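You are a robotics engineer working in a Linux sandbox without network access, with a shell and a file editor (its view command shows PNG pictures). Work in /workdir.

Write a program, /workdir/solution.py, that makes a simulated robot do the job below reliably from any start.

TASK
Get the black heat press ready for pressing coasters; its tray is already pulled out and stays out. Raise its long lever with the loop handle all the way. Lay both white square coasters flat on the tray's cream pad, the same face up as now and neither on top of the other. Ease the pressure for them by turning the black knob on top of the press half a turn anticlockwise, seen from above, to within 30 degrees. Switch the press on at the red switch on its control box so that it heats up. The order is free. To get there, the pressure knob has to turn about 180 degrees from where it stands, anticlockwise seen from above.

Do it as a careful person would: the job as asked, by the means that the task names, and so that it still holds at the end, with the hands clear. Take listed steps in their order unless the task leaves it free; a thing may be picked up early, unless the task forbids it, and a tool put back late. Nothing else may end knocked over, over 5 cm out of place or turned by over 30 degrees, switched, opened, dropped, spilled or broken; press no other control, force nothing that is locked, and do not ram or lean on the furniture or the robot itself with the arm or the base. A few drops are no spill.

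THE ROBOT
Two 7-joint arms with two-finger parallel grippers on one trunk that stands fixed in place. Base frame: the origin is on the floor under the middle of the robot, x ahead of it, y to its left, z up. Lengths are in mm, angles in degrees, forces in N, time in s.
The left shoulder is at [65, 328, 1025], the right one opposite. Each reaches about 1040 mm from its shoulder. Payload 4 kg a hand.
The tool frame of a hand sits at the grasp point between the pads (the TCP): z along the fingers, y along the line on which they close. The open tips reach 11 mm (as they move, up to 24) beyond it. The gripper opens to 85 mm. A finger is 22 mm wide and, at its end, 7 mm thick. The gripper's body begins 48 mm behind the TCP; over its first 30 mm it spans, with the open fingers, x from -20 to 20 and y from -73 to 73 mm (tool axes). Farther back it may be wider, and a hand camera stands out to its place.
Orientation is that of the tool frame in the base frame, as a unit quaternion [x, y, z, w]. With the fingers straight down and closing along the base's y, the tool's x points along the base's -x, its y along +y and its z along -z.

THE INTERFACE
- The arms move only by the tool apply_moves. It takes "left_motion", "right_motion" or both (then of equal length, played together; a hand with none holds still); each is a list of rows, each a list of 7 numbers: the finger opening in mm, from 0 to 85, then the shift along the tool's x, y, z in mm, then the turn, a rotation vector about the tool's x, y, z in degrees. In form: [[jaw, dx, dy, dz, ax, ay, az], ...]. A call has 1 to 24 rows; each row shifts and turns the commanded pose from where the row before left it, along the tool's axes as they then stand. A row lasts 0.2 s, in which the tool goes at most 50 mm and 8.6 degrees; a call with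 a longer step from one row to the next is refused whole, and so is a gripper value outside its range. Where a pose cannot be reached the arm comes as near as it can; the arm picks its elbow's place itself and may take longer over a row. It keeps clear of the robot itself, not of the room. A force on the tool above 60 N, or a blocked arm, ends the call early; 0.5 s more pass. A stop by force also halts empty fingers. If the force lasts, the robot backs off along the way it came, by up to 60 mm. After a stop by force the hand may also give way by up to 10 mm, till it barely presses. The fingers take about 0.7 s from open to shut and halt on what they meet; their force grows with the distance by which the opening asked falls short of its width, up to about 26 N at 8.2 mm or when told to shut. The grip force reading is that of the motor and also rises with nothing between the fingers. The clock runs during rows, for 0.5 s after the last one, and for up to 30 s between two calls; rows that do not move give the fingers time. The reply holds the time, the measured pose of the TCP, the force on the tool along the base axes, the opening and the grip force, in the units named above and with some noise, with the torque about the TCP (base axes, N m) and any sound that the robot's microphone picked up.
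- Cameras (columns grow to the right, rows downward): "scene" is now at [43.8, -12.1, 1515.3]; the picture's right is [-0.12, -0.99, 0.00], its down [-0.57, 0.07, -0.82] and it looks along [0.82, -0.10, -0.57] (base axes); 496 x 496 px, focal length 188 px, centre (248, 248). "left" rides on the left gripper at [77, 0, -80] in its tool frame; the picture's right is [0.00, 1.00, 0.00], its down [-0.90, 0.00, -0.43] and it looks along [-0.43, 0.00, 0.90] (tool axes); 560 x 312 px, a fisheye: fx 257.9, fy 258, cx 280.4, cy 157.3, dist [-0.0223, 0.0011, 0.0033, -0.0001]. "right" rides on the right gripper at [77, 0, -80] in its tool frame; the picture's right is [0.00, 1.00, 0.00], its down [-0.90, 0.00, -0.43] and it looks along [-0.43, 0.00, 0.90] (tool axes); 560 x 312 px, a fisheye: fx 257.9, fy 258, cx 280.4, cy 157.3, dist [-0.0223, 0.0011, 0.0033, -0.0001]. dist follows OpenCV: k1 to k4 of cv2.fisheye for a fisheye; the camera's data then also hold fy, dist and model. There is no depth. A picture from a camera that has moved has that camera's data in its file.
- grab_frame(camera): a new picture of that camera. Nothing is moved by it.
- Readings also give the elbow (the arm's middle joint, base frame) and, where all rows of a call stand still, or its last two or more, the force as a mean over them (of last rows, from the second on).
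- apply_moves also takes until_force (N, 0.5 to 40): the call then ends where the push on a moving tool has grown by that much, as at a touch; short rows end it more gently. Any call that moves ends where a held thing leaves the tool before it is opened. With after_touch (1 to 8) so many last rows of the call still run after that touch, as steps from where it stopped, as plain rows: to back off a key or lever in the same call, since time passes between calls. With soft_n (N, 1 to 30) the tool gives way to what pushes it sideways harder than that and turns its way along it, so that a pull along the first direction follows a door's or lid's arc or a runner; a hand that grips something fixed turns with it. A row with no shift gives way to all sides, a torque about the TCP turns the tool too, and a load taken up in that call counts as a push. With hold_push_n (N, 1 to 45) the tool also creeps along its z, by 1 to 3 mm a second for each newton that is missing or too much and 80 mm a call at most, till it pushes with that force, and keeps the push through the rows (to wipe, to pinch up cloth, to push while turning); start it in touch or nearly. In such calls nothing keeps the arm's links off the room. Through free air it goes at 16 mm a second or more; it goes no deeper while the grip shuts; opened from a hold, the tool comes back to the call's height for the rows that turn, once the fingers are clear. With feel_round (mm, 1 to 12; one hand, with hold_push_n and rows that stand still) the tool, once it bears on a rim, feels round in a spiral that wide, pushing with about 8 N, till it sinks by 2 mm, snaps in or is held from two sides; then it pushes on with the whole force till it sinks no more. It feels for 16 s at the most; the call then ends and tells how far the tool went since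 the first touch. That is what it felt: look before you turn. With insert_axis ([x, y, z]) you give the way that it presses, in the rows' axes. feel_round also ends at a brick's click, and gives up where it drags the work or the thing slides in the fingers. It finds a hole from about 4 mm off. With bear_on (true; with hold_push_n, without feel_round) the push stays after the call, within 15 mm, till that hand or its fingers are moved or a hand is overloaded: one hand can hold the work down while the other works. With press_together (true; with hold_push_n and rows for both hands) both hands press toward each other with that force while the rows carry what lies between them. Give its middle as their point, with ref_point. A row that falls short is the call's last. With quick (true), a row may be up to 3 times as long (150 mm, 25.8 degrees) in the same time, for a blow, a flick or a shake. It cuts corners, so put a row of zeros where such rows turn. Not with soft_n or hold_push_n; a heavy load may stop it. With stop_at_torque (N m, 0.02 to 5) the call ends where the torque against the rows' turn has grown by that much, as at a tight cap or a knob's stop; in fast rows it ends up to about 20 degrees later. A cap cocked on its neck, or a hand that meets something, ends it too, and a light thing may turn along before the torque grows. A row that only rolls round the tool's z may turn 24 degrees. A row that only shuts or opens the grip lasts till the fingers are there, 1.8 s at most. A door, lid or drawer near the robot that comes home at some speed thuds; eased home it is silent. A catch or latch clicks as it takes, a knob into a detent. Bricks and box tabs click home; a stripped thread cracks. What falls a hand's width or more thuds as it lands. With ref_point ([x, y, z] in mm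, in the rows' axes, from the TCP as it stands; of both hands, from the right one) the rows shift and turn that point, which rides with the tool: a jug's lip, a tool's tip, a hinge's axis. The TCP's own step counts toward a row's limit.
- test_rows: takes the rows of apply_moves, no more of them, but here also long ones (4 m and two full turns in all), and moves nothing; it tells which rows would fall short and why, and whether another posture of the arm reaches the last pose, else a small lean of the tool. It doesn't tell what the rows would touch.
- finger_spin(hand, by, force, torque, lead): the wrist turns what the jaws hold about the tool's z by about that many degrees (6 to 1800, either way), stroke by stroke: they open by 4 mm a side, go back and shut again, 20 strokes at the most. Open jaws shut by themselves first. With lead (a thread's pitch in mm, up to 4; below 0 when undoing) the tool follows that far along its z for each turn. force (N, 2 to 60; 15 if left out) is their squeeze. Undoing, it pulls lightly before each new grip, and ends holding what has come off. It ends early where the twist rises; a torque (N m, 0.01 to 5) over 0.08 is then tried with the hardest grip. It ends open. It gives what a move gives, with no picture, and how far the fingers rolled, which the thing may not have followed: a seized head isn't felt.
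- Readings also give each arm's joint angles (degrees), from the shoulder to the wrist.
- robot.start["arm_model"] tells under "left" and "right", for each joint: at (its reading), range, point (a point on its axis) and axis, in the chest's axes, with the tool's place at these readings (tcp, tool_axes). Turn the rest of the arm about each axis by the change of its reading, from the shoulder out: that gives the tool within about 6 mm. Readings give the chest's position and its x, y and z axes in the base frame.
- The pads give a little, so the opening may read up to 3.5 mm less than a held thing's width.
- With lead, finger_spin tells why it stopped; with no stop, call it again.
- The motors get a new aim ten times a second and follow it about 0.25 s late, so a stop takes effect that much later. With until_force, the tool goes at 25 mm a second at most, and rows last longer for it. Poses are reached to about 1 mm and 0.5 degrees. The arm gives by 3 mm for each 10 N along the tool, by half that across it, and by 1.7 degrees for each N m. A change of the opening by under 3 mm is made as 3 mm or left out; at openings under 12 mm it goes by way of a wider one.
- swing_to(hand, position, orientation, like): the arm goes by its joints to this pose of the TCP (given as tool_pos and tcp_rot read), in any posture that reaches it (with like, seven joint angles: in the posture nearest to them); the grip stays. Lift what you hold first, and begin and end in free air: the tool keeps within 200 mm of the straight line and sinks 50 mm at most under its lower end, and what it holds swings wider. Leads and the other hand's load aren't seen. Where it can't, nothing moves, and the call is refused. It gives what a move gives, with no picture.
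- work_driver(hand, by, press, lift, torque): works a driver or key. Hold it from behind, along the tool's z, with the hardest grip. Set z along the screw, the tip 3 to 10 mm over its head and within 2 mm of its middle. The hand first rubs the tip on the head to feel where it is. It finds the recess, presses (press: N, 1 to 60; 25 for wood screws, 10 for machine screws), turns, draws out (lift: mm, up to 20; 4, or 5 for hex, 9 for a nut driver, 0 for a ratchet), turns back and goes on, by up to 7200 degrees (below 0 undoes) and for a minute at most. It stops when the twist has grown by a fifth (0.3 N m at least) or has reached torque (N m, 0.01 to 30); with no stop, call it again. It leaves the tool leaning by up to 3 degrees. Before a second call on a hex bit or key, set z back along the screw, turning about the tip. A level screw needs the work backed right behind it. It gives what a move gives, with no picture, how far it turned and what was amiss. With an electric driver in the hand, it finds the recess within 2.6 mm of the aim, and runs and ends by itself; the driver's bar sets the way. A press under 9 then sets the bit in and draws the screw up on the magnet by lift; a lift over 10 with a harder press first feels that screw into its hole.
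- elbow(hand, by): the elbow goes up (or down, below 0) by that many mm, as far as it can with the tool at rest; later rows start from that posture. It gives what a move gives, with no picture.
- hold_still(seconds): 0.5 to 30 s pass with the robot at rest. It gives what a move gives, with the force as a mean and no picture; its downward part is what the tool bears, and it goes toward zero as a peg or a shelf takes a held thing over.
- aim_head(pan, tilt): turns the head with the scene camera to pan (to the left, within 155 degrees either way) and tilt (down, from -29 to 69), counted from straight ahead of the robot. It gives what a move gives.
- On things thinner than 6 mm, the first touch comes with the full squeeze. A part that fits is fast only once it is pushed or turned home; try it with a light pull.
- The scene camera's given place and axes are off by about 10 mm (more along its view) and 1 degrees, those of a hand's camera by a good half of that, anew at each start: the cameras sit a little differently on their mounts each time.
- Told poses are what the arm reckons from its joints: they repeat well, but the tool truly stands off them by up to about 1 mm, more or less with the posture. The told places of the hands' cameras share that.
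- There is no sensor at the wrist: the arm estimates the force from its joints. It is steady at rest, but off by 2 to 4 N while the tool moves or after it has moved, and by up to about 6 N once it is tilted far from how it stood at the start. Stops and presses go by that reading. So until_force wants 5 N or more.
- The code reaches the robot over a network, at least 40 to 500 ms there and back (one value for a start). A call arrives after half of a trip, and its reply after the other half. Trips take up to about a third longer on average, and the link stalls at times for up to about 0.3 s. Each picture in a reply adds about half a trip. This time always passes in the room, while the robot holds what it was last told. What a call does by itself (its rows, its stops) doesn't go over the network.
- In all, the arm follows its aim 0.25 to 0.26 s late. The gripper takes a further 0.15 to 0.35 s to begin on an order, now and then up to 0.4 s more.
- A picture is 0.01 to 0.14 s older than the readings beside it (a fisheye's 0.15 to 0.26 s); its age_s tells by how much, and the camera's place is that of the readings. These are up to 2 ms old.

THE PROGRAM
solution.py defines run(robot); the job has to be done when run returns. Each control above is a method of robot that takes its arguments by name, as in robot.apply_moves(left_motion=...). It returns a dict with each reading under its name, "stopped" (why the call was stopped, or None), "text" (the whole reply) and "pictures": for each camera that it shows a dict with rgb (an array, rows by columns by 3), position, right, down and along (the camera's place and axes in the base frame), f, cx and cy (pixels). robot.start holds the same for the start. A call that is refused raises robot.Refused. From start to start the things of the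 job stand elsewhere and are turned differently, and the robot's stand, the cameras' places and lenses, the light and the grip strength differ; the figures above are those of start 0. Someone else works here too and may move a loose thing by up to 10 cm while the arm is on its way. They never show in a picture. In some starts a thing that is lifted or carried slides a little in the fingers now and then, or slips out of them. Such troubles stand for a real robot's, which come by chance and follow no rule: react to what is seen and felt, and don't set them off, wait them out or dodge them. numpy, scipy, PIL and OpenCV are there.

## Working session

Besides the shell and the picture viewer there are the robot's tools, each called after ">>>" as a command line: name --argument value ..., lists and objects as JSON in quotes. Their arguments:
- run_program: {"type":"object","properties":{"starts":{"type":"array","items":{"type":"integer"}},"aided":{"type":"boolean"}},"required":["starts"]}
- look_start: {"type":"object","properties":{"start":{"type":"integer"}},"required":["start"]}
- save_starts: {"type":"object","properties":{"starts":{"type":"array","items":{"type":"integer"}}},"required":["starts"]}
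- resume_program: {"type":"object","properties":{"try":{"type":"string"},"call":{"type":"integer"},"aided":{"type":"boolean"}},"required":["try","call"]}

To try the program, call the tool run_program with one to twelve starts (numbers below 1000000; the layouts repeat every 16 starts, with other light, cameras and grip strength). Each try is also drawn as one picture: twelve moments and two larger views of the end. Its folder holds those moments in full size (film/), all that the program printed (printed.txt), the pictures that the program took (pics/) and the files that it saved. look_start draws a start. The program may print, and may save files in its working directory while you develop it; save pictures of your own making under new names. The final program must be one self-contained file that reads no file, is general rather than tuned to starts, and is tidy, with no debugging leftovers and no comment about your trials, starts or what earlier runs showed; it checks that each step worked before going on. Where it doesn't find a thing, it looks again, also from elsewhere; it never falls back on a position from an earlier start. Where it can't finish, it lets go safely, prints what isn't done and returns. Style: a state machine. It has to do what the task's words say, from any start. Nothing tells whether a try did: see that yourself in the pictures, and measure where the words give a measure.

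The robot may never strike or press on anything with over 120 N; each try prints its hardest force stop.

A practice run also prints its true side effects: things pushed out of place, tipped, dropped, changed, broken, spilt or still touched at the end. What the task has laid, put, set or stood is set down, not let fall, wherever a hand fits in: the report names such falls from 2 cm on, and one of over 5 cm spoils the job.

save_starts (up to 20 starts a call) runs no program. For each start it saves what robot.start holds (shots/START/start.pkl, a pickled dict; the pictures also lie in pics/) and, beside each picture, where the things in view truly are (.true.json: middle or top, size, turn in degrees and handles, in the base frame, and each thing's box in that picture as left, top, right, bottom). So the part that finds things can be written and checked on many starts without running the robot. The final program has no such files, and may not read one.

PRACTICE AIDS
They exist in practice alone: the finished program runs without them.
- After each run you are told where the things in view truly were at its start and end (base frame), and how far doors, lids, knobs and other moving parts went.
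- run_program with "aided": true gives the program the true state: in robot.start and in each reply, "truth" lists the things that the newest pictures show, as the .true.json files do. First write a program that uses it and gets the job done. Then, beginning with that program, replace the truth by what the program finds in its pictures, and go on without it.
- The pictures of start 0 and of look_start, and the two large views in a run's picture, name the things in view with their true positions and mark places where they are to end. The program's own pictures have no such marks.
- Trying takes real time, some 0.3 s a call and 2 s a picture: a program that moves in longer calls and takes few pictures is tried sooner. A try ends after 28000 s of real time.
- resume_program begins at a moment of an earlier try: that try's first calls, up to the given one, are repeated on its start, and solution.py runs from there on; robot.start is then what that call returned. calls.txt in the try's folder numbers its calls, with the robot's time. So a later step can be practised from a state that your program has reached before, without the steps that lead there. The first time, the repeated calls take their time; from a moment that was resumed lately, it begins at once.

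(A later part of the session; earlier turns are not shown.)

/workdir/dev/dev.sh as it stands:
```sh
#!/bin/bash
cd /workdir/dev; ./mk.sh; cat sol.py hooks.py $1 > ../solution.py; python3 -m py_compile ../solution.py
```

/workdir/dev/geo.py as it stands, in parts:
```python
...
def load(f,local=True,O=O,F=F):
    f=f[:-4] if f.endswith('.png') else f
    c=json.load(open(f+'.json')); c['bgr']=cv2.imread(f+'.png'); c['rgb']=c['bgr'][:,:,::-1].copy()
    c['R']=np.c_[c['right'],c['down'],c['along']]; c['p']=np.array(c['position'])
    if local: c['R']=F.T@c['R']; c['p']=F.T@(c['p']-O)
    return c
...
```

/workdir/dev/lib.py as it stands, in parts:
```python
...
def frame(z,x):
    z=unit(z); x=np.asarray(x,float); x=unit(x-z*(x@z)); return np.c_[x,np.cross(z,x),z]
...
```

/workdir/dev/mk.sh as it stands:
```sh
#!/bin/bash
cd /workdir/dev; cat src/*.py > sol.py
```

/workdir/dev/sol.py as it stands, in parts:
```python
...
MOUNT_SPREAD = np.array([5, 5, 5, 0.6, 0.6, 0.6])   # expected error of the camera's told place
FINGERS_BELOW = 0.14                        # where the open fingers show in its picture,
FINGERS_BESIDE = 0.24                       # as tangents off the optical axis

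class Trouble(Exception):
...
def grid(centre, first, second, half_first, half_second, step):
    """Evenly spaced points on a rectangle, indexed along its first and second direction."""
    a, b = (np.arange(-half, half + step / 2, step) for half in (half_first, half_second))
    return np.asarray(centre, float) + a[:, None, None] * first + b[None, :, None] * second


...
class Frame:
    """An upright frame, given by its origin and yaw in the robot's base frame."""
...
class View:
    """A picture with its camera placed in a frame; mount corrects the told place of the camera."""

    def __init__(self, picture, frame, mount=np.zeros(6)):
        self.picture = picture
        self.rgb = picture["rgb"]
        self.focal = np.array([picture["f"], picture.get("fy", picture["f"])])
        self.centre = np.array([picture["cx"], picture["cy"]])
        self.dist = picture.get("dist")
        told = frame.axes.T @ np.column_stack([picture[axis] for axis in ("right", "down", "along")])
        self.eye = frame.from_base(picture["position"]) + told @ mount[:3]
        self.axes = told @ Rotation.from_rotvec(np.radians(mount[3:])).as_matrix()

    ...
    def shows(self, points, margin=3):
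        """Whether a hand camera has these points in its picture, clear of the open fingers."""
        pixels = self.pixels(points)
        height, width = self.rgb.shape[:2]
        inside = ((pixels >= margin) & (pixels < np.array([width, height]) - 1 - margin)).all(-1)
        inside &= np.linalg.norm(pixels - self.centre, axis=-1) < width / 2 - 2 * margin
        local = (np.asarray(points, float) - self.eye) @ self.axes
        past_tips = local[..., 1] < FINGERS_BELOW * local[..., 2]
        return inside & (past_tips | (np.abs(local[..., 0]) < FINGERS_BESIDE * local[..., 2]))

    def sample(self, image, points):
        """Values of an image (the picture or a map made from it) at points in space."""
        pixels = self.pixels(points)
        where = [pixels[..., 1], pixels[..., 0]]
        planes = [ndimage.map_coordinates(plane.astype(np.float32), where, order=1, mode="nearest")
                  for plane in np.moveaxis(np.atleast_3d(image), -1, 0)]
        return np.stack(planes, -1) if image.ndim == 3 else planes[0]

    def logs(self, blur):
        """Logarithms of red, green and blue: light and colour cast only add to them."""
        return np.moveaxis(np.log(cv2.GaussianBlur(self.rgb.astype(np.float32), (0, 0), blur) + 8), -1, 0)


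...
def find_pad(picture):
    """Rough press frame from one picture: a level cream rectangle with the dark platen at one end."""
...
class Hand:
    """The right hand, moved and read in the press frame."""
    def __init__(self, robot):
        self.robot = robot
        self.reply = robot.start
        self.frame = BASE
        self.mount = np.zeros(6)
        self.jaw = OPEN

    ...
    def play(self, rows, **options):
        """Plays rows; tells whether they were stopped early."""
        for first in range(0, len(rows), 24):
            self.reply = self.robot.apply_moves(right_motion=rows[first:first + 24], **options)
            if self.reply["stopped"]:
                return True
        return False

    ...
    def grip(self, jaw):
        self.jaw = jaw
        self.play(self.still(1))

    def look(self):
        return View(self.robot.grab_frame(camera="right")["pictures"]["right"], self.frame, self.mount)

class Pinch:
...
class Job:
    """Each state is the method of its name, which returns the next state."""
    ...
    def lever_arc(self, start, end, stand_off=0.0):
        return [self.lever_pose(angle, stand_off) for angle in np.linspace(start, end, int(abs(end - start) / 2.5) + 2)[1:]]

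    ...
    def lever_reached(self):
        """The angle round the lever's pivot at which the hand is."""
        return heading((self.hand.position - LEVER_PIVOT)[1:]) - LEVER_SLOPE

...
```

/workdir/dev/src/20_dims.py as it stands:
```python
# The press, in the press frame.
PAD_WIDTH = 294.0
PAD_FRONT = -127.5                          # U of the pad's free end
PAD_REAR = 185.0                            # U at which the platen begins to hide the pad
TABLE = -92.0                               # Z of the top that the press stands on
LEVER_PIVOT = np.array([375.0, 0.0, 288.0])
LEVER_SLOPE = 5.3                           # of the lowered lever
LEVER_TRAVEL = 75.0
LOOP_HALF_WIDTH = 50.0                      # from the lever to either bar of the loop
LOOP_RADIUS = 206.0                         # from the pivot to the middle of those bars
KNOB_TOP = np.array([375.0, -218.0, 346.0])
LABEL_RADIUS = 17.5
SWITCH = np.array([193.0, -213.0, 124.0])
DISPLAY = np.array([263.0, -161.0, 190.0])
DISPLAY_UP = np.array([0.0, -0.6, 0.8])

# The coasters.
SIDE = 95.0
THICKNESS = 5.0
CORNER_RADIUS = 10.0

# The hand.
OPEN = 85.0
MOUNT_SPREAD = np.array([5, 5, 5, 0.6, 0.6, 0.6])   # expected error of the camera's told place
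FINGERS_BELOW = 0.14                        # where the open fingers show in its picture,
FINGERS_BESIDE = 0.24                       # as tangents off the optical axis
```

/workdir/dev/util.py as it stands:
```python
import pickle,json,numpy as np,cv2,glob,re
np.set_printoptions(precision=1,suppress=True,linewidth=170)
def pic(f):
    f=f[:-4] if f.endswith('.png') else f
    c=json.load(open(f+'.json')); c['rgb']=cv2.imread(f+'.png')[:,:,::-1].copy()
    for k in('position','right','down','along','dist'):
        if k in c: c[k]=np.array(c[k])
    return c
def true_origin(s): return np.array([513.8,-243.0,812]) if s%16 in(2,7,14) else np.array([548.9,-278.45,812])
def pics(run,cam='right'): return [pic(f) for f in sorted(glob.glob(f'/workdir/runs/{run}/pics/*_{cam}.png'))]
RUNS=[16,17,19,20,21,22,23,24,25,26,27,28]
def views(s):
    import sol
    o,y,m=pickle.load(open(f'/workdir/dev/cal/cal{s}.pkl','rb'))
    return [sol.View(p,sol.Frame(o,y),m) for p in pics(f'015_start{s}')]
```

View /workdir/dev/a.png

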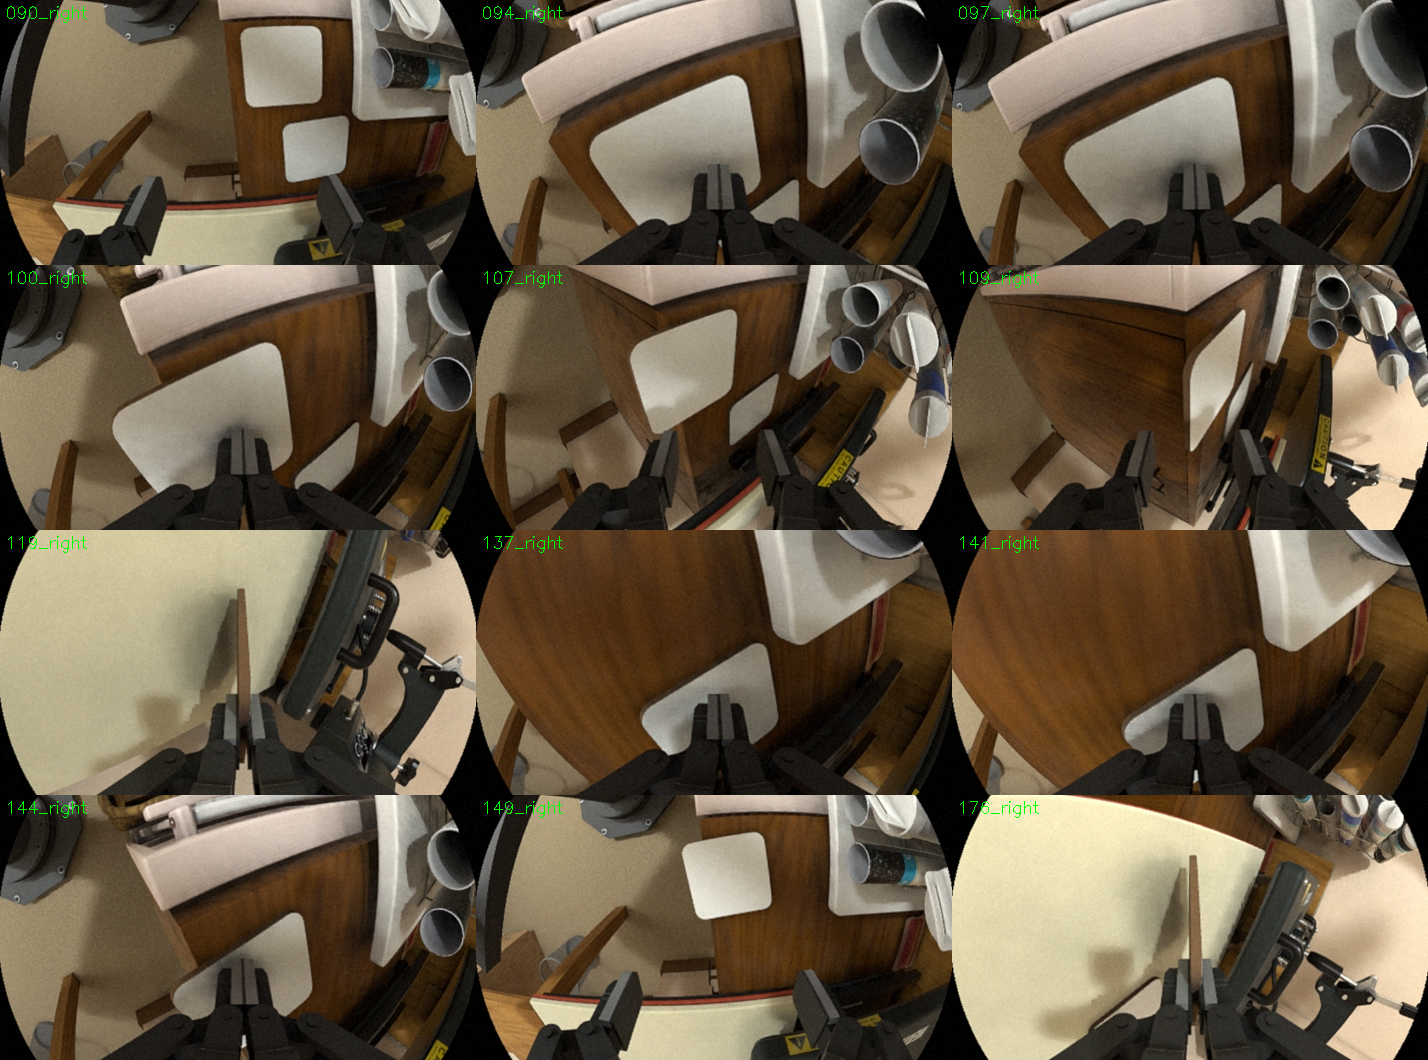

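```bash
cd /workdir/dev; python3 - <<'E'
import re
def sub(f,a,b,n=1):
    s=open(f).read(); assert s.count(a)>=1,(f,a); open(f,'w').write(s.replace(a,b) if n==0 else s.replace(a,b,n))
sub('src/20_dims.py','''FINGERS_BELOW = 0.14                        # where the open fingers show in its picture,
FINGERS_BESIDE = 0.24                       # as tangents off the optical axis
''','\n')
sub('src/30_geometry.py','''    def __init__(self, picture, frame, mount=np.zeros(6)):
        self.picture = picture
''','''    def __init__(self, picture, frame, mount=np.zeros(6), fingers_shut=False):
        self.picture = picture
        self.fingers_shut = fingers_shut
''')
sub('src/30_geometry.py','''clear of the open fingers."""''','''clear of the fingers."""''')
sub('src/30_geometry.py','''        past_tips = local[..., 1] < FINGERS_BELOW * local[..., 2]
        return inside & (past_tips | (np.abs(local[..., 0]) < FINGERS_BESIDE * local[..., 2]))
''','''        aside, down, ahead = np.abs(local[..., 0]), local[..., 1], local[..., 2]
        if self.fingers_shut:
            return inside & ((down < 0.11 * ahead) | ((aside > 0.15 * ahead) & (down < 0.36 * ahead)))
        return inside & ((down < 0.14 * ahead) | (aside < 0.24 * ahead))
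''')
sub('src/70_hand.py','''        return View(self.robot.grab_frame(camera="right")["pictures"]["right"], self.frame, self.mount)
''','''        picture = self.robot.grab_frame(camera="right")["pictures"]["right"]
        return View(picture, self.frame, self.mount, fingers_shut=self.gap < 10)

''')
E
./mk.sh; grep measure_pad ../runs/017_start16/log.txt; cat > t.py <<'E'
from util import *
import sol
sol.DEBUG=1; sol.log=print
F=sol.Frame(np.array([549.0,-278.4,812]),44.6)
E
cat ../runs/017_start16/pics/141_right.json; head -30 ../runs/017_start16/log.txt | cut -c1-200; grep -n "raise_lever" ../runs/017_start16/log.txt | cut -c1-330
```

```text
    measure_pad -> (Frame(origin=array([ 541.7, -276.1,  813.6]), yaw=np.float64(44.51708710083908)), array([-0. , -0. ,  0. ,  0.4, -0. ,  0. ]))
    measure_pad -> (Frame(origin=array([ 548.9, -278.4,  811.7]), yaw=np.float64(44.51121327576942)), array([-4.3, -0.4,  3.3, -0.3,  0.8,  0.1]))
{"position": [516.9, 88.5, 818.6], "right": [0.7659, 0.4283, 0.4796], "down": [0.2609, -0.8888, 0.377], "along": [0.5877, -0.1636, -0.7924], "f": 257.9, "cx": 280.4, "cy": 157.3, "fy": 258.0, "dist": [-0.0223, 0.0011, 0.0033, -0.0001], "model": "fisheye", "age_s": 0.228}1 ['find_press:563'] PIC {'camera': 'scene'}
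    find_pad -> Frame(origin=array([ 525.5, -273. ,  863.1]), yaw=45.507536147651784)
2 ['measure_press:571'] swing 0 t 7.7 [ 29.7  45.1 299.6] yp 0 80 F [-0.3  2.2  1.5] T 0.3 g 85.0 q [-30, 29, -74, 67, 27, 93, 100]
3 ['measure_press:572'] PIC {'camera': 'right'}
    measure_pad -> (Frame(origin=array([ 541.7, -276.1,  813.6]), yaw=np.float64(44.51708710083908)), array([-0. , -0. ,  0. ,  0.4, -0. ,  0. ]))
4 ['measure_press:575'] apply 11 t 11.1 [-20.6  -0.3 130.2] yp 63 90 F [-0.8  1.1  1.7] T 0.17 g 85.0 q [-35, 53, -82, 89, 53, 84, 165]
5 ['measure_press:576'] PIC {'camera': 'right'}
6 ['measure_press:575'] apply 11 t 14.4 [-20.  -15.3 110.2] yp 176 90 F [ 0.1  0.8 -0.9] T 0.13 g 85.0 q [-32, 45, -64, 89, 42, 72, 96]
7 ['measure_press:576'] PIC {'camera': 'right'}
8 ['measure_press:575'] apply 13 t 18.2 [-59.6 -29.  221. ] yp -5 85 F [ 2.   1.1 -0.5] T 0.28 g 85.0 q [-35, 26, -48, 85, 17, 74, 31]
9 ['measure_press:576'] PIC {'camera': 'right'}
10 ['measure_press:575'] apply 5 t 20.4 [-45.1   0.8  94.6] yp 0 60 F [-1.3  1.5  1.4] T 0.17 g 85.0 q [-61, 41, -70, 118, 37, 28, 18]
11 ['measure_press:576'] PIC {'camera': 'right'}
12 ['measure_press:575'] apply 5 t 22.5 [ 50.3  -0.6 190.1] yp 0 45 F [-0.5  2.8 -0.1] T 0.35 g 85.0 q [-59, 42, -79, 111, 32, 23, 18]
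13 ['measure_press:576'] PIC {'camera': 'right'}
    measure_pad -> (Frame(origin=array([ 548.9, -278.4,  811.7]), yaw=np.float64(44.51121327576942)), array([-4.3, -0.4,  3.3, -0.3,  0.8,  0.1]))
14 ['face_lever:592'] apply 12 t 26.5 [129.3 200.  220.5] yp -5 60 F [-0.2  2.9 -0.3] T 0.37 g 85.0 q [-22, 35, -82, 102, 54, 51, 53]
15 ['face_lever:593'] swing 0 t 33.0 [226.8 205.2 307.2] yp 0 0 F [-0.   2.1  1.2] T 0.88 g 85.0 q [-21, 80, -100, 127, 166, 63, -3]
16 ['read_lever:598'] apply 2 t 34.2 [227.3 204.8 307.5] yp 0 0 F [-2.7  4.6  1.2] T 1.2 g 85.0 q [-21, 80, -100, 127, 165, 62, -3]
17 ['read_lever:599'] PIC {'camera': 'right'}
    lever_angle -> 0.125
18 ['raise_lever:610'] apply 2 t 35.8 [261.8 205.6 306.4] yp 0 0 F [-1.2  3.5 -0.2] T 0.9 g 55.3 q [-18, 81, -99, 121, 166, 60, -3]
19 ['raise_lever:611'] apply 6 t 37.8 [322.1 205.  307.7] yp 0 0 F [-2.7  1.5  0.4] T 0.74 g 55.3 q [-13, 81, -97, 110, 166, 54, -1]
20 ['raise_lever:612'] apply 1 t 39.2 [322.  204.9 307.5] yp 0 0 F [-2.7  1.5  0.4] T 0.74 g 28.3 q [-13, 81, -97, 110, 166, 54, -1]
21 ['raise_lever:614'] apply 24 t 44.8 [322.1  94.  473.6] yp 0 0 F [ 0.1  5.4 -2.2] T 0.89 g 28.7 q [-17, 79, -123, 90, 130, 46, -17]
22 ['raise_lever:614'] apply 5 t 46.5 [322.2  61.4 487.3] yp 0 0 F [ 0.6  6.3 -2.3] T 0.96 g 28.7 q [-18, 79, -125, 85, 124, 45, -18]
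23 ['raise_lever:616'] apply 24 t 52.2 [321.4  31.1 494. ] yp 0 0 F [-0.4 10.9 -3. ] T 0.67 g 29.7 q [-18, 80, -128, 81, 120, 44, -19] heard: thud
24 ['raise_lever:616'] apply 7 t 54.4 [321.9  30.8 493.5] yp 1 0 F [-4.4 19.2 -8.3] T 0.4 g 30.8 q [-18, 81, -129, 81, 119, 45, -19]
25 ['raise_lever:620'] apply 1 t 57.5 [321.4  33.  498.6] yp 1 -1 F [-0.9  2.6  0.5] T 0.88 g 55.6 q [-18, 80, -129, 81, 119, 44, -20]
26 ['raise_lever:621'] apply 5 t 59.3 [226.7  17.9 485.3] yp -1 1 F [ 0.1  0.5 -0.8] T 0.6 g 55.6 q [-30, 81, -132, 95, 116, 50, -23]
22:18 ['raise_lever:610'] apply 2 t 35.8 [261.8 205.6 306.4] yp 0 0 F [-1.2  3.5 -0.2] T 0.9 g 55.3 q [-18, 81, -99, 121, 166, 60, -3]
23:19 ['raise_lever:611'] apply 6 t 37.8 [322.1 205.  307.7] yp 0 0 F [-2.7  1.5  0.4] T 0.74 g 55.3 q [-13, 81, -97, 110, 166, 54, -1]
24:20 ['raise_lever:612'] apply 1 t 39.2 [322.  204.9 307.5] yp 0 0 F [-2.7  1.5  0.4] T 0.74 g 28.3 q [-13, 81, -97, 110, 166, 54, -1]
25:21 ['raise_lever:614'] apply 24 t 44.8 [322.1  94.  473.6] yp 0 0 F [ 0.1  5.4 -2.2] T 0.89 g 28.7 q [-17, 79, -123, 90, 130, 46, -17]
26:22 ['raise_lever:614'] apply 5 t 46.5 [322.2  61.4 487.3] yp 0 0 F [ 0.6  6.3 -2.3] T 0.96 g 28.7 q [-18, 79, -125, 85, 124, 45, -18]
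27:23 ['raise_lever:616'] apply 24 t 52.2 [321.4  31.1 494. ] yp 0 0 F [-0.4 10.9 -3. ] T 0.67 g 29.7 q [-18, 80, -128, 81, 120, 44, -19] heard: thud
28:24 ['raise_lever:616'] apply 7 t 54.4 [321.9  30.8 493.5] yp 1 0 F [-4.4 19.2 -8.3] T 0.4 g 30.8 q [-18, 81, -129, 81, 119, 45, -19]
29:25 ['raise_lever:620'] apply 1 t 57.5 [321.4  33.  498.6] yp 1 -1 F [-0.9  2.6  0.5] T 0.88 g 55.6 q [-18, 80, -129, 81, 119, 44, -20]
30:26 ['raise_lever:621'] apply 5 t 59.3 [226.7  17.9 485.3] yp -1 1 F [ 0.1  0.5 -0.8] T 0.6 g 55.6 q [-30, 81, -132, 95, 116, 50, -23]
31:27 ['raise_lever:621'] apply 2 t 60.5 [227.7  35.3 491.5] yp 0 0 F [0.4 2.1 0.8] T 0.82 g 55.6 q [-29, 81, -132, 96, 118, 50, -23]
```

```bash
cd /workdir; grep -n "raise_lever" runs/016_start16/log.txt | tail -7 | cut -c1-330; sed -n 20,28p runs/017_start16/calls.txt; cat > /tmp/x.py <<'E'
def run(robot):
    hand=Hand(robot); hand.frame=Frame(np.array([548.9, -278.4,  811.7]),44.511); hand.jaw=28
    job=Job(robot); job.hand=hand
    print(hand.position,job.lever_reached())
    rows=hand.rows(job.lever_arc(job.lever_reached(),80),0.8)
    for i in range(0,len(rows),5):
        hand.play(rows[i:i+5],until_force=15)
        print(i+5,len(rows),hand.position,round(job.lever_reached(),1),np.array(hand.reply['right_wrist_force'])@hand.frame.axes,hand.gap,[x[:200] for x in hand.reply['text'].split('\n') if not x.startswith(('left_','right_','chest','head ','time_s','pictures'))])
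    for j in (28,55,55):
        hand.grip(j); print(hand.position,round(job.lever_reached(),1),np.array(hand.reply['right_wrist_force'])@hand.frame.axes,hand.gap,[x[:200] for x in hand.reply['text'].split('\n') if not x.startswith(('left_','right_','chest','head ','time_s','pictures'))])
E
cd dev; ./dev.sh /tmp/x.py
```

```text
26:22 ['raise_lever:614'] apply 24 t 46.3 [322.7  92.4 473.5] yp 0 0 F [ 0.5  6.  -2.9] T 0.98 g 28.7 q [-17, 78, -122, 90, 130, 46, -16]
27:23 ['raise_lever:614'] apply 5 t 48.0 [322.8  60.7 487. ] yp 1 0 F [ 0.2  6.5 -2. ] T 1.05 g 28.7 q [-18, 79, -126, 85, 123, 45, -17]
28:24 ['raise_lever:616'] apply 24 t 53.6 [322.4  30.6 493.2] yp 0 0 F [ 0.1 10.2 -1.5] T 0.84 g 29.0 q [-18, 80, -128, 81, 120, 44, -19] heard: thud
29:25 ['raise_lever:616'] apply 7 t 55.8 [322.5  30.  492.9] yp 0 0 F [-3.6 20.8 -6. ] T 0.93 g 30.8 q [-18, 80, -128, 80, 118, 44, -19]
30:26 ['raise_lever:620'] apply 1 t 58.3 [323.   31.1 494.3] yp 1 0 F [-1.   1.3 -0.5] T 0.59 g 55.6 q [-18, 80, -128, 80, 118, 44, -20]
31:27 ['raise_lever:621'] apply 5 t 60.1 [225.6  19.5 488.8] yp -1 1 F [-0.6  3.7  0.9] T 1.02 g 55.6 q [-30, 80, -132, 95, 117, 49, -24]
32:28 ['raise_lever:621'] apply 2 t 61.2 [228.   34.2 491.2] yp 0 0 F [-0.8  2.3  1.4] T 0.89 g 55.6 q [-29, 80, -131, 96, 117, 49, -24]
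20 39.2 s apply_moves
21 44.8 s apply_moves
22 46.5 s apply_moves
23 52.2 s apply_moves
24 54.4 s apply_moves
25 57.5 s apply_moves
26 59.3 s apply_moves
27 60.5 s apply_moves
28 62.1 s apply_moves
```

>>> resume_program --try "017_start16" --call 22

```text
start 16: the program ran to its end; ended at 74 s after 15 calls; force stops 0; side effects: none; picture: runs/018_start16/film.png
truly, at the start (base frame, mm): heat press lever middle [704.0, 98.0, 1115.0], turned to -0.0 degrees (shut 0.0, open 75.0); blank coaster middle [509.0, 78.0, 722.0], turned -45.0 degrees; heat press pad top [549.0, -278.0, 812.0], turned -45.0 degrees; blank coaster middle [624.0, 28.0, 722.0], turned -41.0 degrees; pressure knob middle [969.0, -170.0, 1145.0], turned to -0.0 degrees (shut -270.0, open 270.0); red power switch middle [839.0, -292.0, 937.0], turned to -0.0 degrees (shut 0.0, open 22.0); pearl vinyl roll middle [545.0, 401.0, 1018.0], turned -45.0 degrees; roll end cap middle [413.0, 269.0, 908.0], turned -45.0 degrees; opal vinyl roll middle [582.0, 365.0, 1021.0], turned -45.0 degrees; pale vinyl roll middle [541.0, 398.0, 965.0], turned -45.0 degrees; roll end cap middle [451.0, 233.0, 909.0], turned -45.0 degrees; bronze vinyl roll middle [577.0, 361.0, 965.0], turned -45.0 degrees; glitter gold vinyl roll middle [529.0, 385.0, 908.0], turned -45.0 degrees; satin black vinyl roll middle [634.0, 302.0, 1027.0], turned -45.0 degrees; roll end cap middle [555.0, 140.0, 1027.0], turned -45.0 degrees; glitter purple vinyl roll middle [567.0, 350.0, 909.0], turned -45.0 degrees
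truly, at the end (base frame, mm): heat press lever middle [797.0, 4.0, 1257.0], turned to 75.0 degrees (shut 0.0, open 75.0); blank coaster middle [509.0, 78.0, 722.0], turned -45.0 degrees; heat press pad top [549.0, -278.0, 812.0], turned -45.0 degrees; blank coaster middle [624.0, 28.0, 722.0], turned -41.0 degrees; pressure knob middle [969.0, -170.0, 1145.0], turned to 0.5 degrees (shut -270.0, open 270.0); pearl vinyl roll middle [545.0, 401.0, 1018.0], turned -45.0 degrees; roll end cap middle [413.0, 269.0, 908.0], turned -45.0 degrees; opal vinyl roll middle [582.0, 365.0, 1021.0], turned -45.0 degrees; toggle link middle [806.0, -4.0, 1080.0], turned to 132.8 degrees (shut -3.0, open 140.0); pale vinyl roll middle [541.0, 398.0, 965.0], turned -45.0 degrees; roll end cap middle [451.0, 233.0, 909.0], turned -45.0 degrees; bronze vinyl roll middle [577.0, 361.0, 965.0], turned -45.0 degrees; glitter gold vinyl roll middle [529.0, 385.0, 908.0], turned -45.0 degrees; satin black vinyl roll middle [634.0, 302.0, 1027.0], turned -45.0 degrees; roll end cap middle [555.0, 140.0, 1027.0], turned -45.0 degrees; glitter purple vinyl roll middle [567.0, 350.0, 909.0], turned -45.0 degrees
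truly, parts that move: heat press lever turns from 0 (shut) to 75 (open) degrees: -0 at the start, -0 to 75 on the way, 75 at the end; pressure knob turns from -270 (shut) to 270 (open) degrees: -0 at the start, -0 to 0.5 on the way, 0.5 at the end; red power switch turns from 0 (shut) to 22 (open) degrees: -0 at the start, -0 to -0 on the way, -0 at the end; heat press tray slides from 0 (shut) to 310 (open) mm: 310 at the start, 310 to 310 on the way, 310 at the end; toggle link turns from -3 (shut) to 140 (open) degrees: -0 at the start, -0 to 132.8 on the way, 132.8 at the end
[322.   61.8 487. ] 67.4493132522411
5 60 [322.   58.5 488.5] 68.4 [ 1.1  7.1 -2.2] 28.7 ["right joints allow a turn about the tool's z of: [190.0, -290.0]"]
10 60 [321.6  54.9 489.3] 69.4 [2.3 7.7 1. ] 28.7 ["right joints allow a turn about the tool's z of: [190.0, -290.0]"]
15 60 [321.5  51.  490.3] 70.5 [ 1.9  7.9 -0.6] 28.7 ["right joints allow a turn about the tool's z of: [190.0, -290.0]"]
20 60 [321.5  46.3 491.2] 71.9 [ 0.8  9.1 -1.2] 28.7 ["right joints allow a turn about the tool's z of: [190.0, -290.0]"]
25 60 [321.6  43.  492.1] 72.8 [-1.6  8.3  1.2] 28.7 ["right joints allow a turn about the tool's z of: [190.0, -290.0]"]
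30 60 [321.2  38.9 492.8] 74.0 [-0.2  7.5 -0.1] 28.7 ["right joints allow a turn about the tool's z of: [180.0, -290.0]"]
35 60 [321.2  34.8 493.5] 75.1 [ 0.1  6.4 -2.1] 28.7 ["right joints allow a turn about the tool's z of: [180.0, -290.0]"]
40 60 [321.4  31.1 494.2] 76.1 [ 1.   6.7 -0.2] 28.7 ["right joints allow a turn about the tool's z of: [180.0, -290.0]"]
45 60 [321.6  31.  494. ] 76.2 [ 0.4 10.  -2. ] 29.7 ["right joints allow a turn about the tool's z of: [180.0, -290.0]"]
50 60 [321.8  30.7 493.9] 76.2 [-2.8 15.3 -6.1] 30.1 ["right joints allow a turn about the tool's z of: [180.0, -290.0]"]
55 60 [321.8  30.7 493.9] 76.2 [-3.8 18.3 -6. ] 30.8 ["right joints allow a turn about the tool's z of: [180.0, -290.0]"]
60 60 [322.3  30.5 493.8] 76.3 [-6.9 21.8 -7.7] 31.5 ["right joints allow a turn about the tool's z of: [180.0, -300.0]"]
[322.3  30.5 493.8] 76.3 [-6.9 21.7 -7.7] 31.5 ["right joints allow a turn about the tool's z of: [180.0, -300.0]"]
[321.9  33.2 498.6] 75.8 [-1.1  0.9  1.5] 55.6 ["right joints allow a turn about the tool's z of: [180.0, -300.0]"]
[321.9  33.2 498.6] 75.8 [-0.9  0.9  1.5] 55.6 ["right joints allow a turn about the tool's z of: [180.0, -300.0]"]
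```

```bash
cd /workdir/dev; cat > t.py <<'E'
from util import *
import sol,pickle
for s in RUNS:
    vs=views(s)
    out=[]
    for v in (vs[0],vs[1]):
        f=sol.find_pad(v.picture)
        out.append(None if f is None else ((f.origin-true_origin(s)).round().tolist(),round(f.yaw)))
    v=vs[1]; red=v.logs(1)[0]
    pl=np.median(v.sample(red,sol.grid((235,0,85),sol.U,sol.V,20,110,5))); pad=np.median(v.sample(red,sol.grid((0,0,0),sol.U,sol.V,80,110,5)))
    fr=np.median(v.sample(red,sol.grid((-180,0,85),sol.U,sol.V,20,110,5)))
    print(s,out,round(pad-pl,2),round(pad-fr,2))
E
python3 t.py
```

```text
16 [([-4.0, -4.0, 11.0], 44), ([-7.0, -4.0, 1.0], 44)] 1.61 0.35
17 [([-6.0, -12.0, 6.0], 45), None] 1.63 0.31
19 [([-2.0, -12.0, 8.0], 45), ([-10.0, -11.0, -5.0], 44)] 1.58 0.33
20 [([-5.0, -6.0, 9.0], 44), ([-12.0, -5.0, 3.0], 44)] 1.62 0.31
21 [([5.0, -8.0, 2.0], 44), ([-2.0, -11.0, -10.0], 43)] 1.6 0.33
22 [([11.0, 1.0, -5.0], 45), ([10.0, -11.0, -10.0], 45)] 1.59 0.36
23 [([-3.0, -7.0, 8.0], 45), ([-3.0, -8.0, -2.0], 44)] 1.65 0.43
24 [([-3.0, -5.0, 9.0], 44), None] 1.62 0.31
25 [([4.0, 1.0, 2.0], 45), ([4.0, -5.0, -3.0], 45)] 1.58 0.34
26 [([-7.0, -6.0, 3.0], 44), ([-11.0, -6.0, -8.0], 44)] 1.6 0.35
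27 [([2.0, 1.0, 0.0], 44), ([-1.0, 0.0, 1.0], 44)] 1.63 0.28
28 [([-7.0, -6.0, 9.0], 45), ([-7.0, -2.0, 3.0], 44)] 1.59 0.31
```

```bash
cd /workdir/dev; cat > t.py <<'E'
from util import *
import sol,pickle,glob
bad=0;E=[]
for d in sorted(glob.glob('/workdir/shots/*/start.pkl'),key=lambda x:int(x.split('/')[-2])):
    s=int(d.split('/')[-2]); st=pickle.load(open(d,'rb'))
    f=sol.find_pad(st['pictures']['right'])
    if f is None: print(s,None); continue
    e=np.r_[f.origin-true_origin(s),f.yaw-44.6]; E.append(e)
    if np.abs(e).max()>20 or abs(e[3])>3: print(s,e)
print(len(E),np.abs(E).max(0))
E
python3 t.py
```

```text
18 [-5.3 -9.2 21.9 -1.1]
56 [11.2 11.9 21.9  1.2]
```

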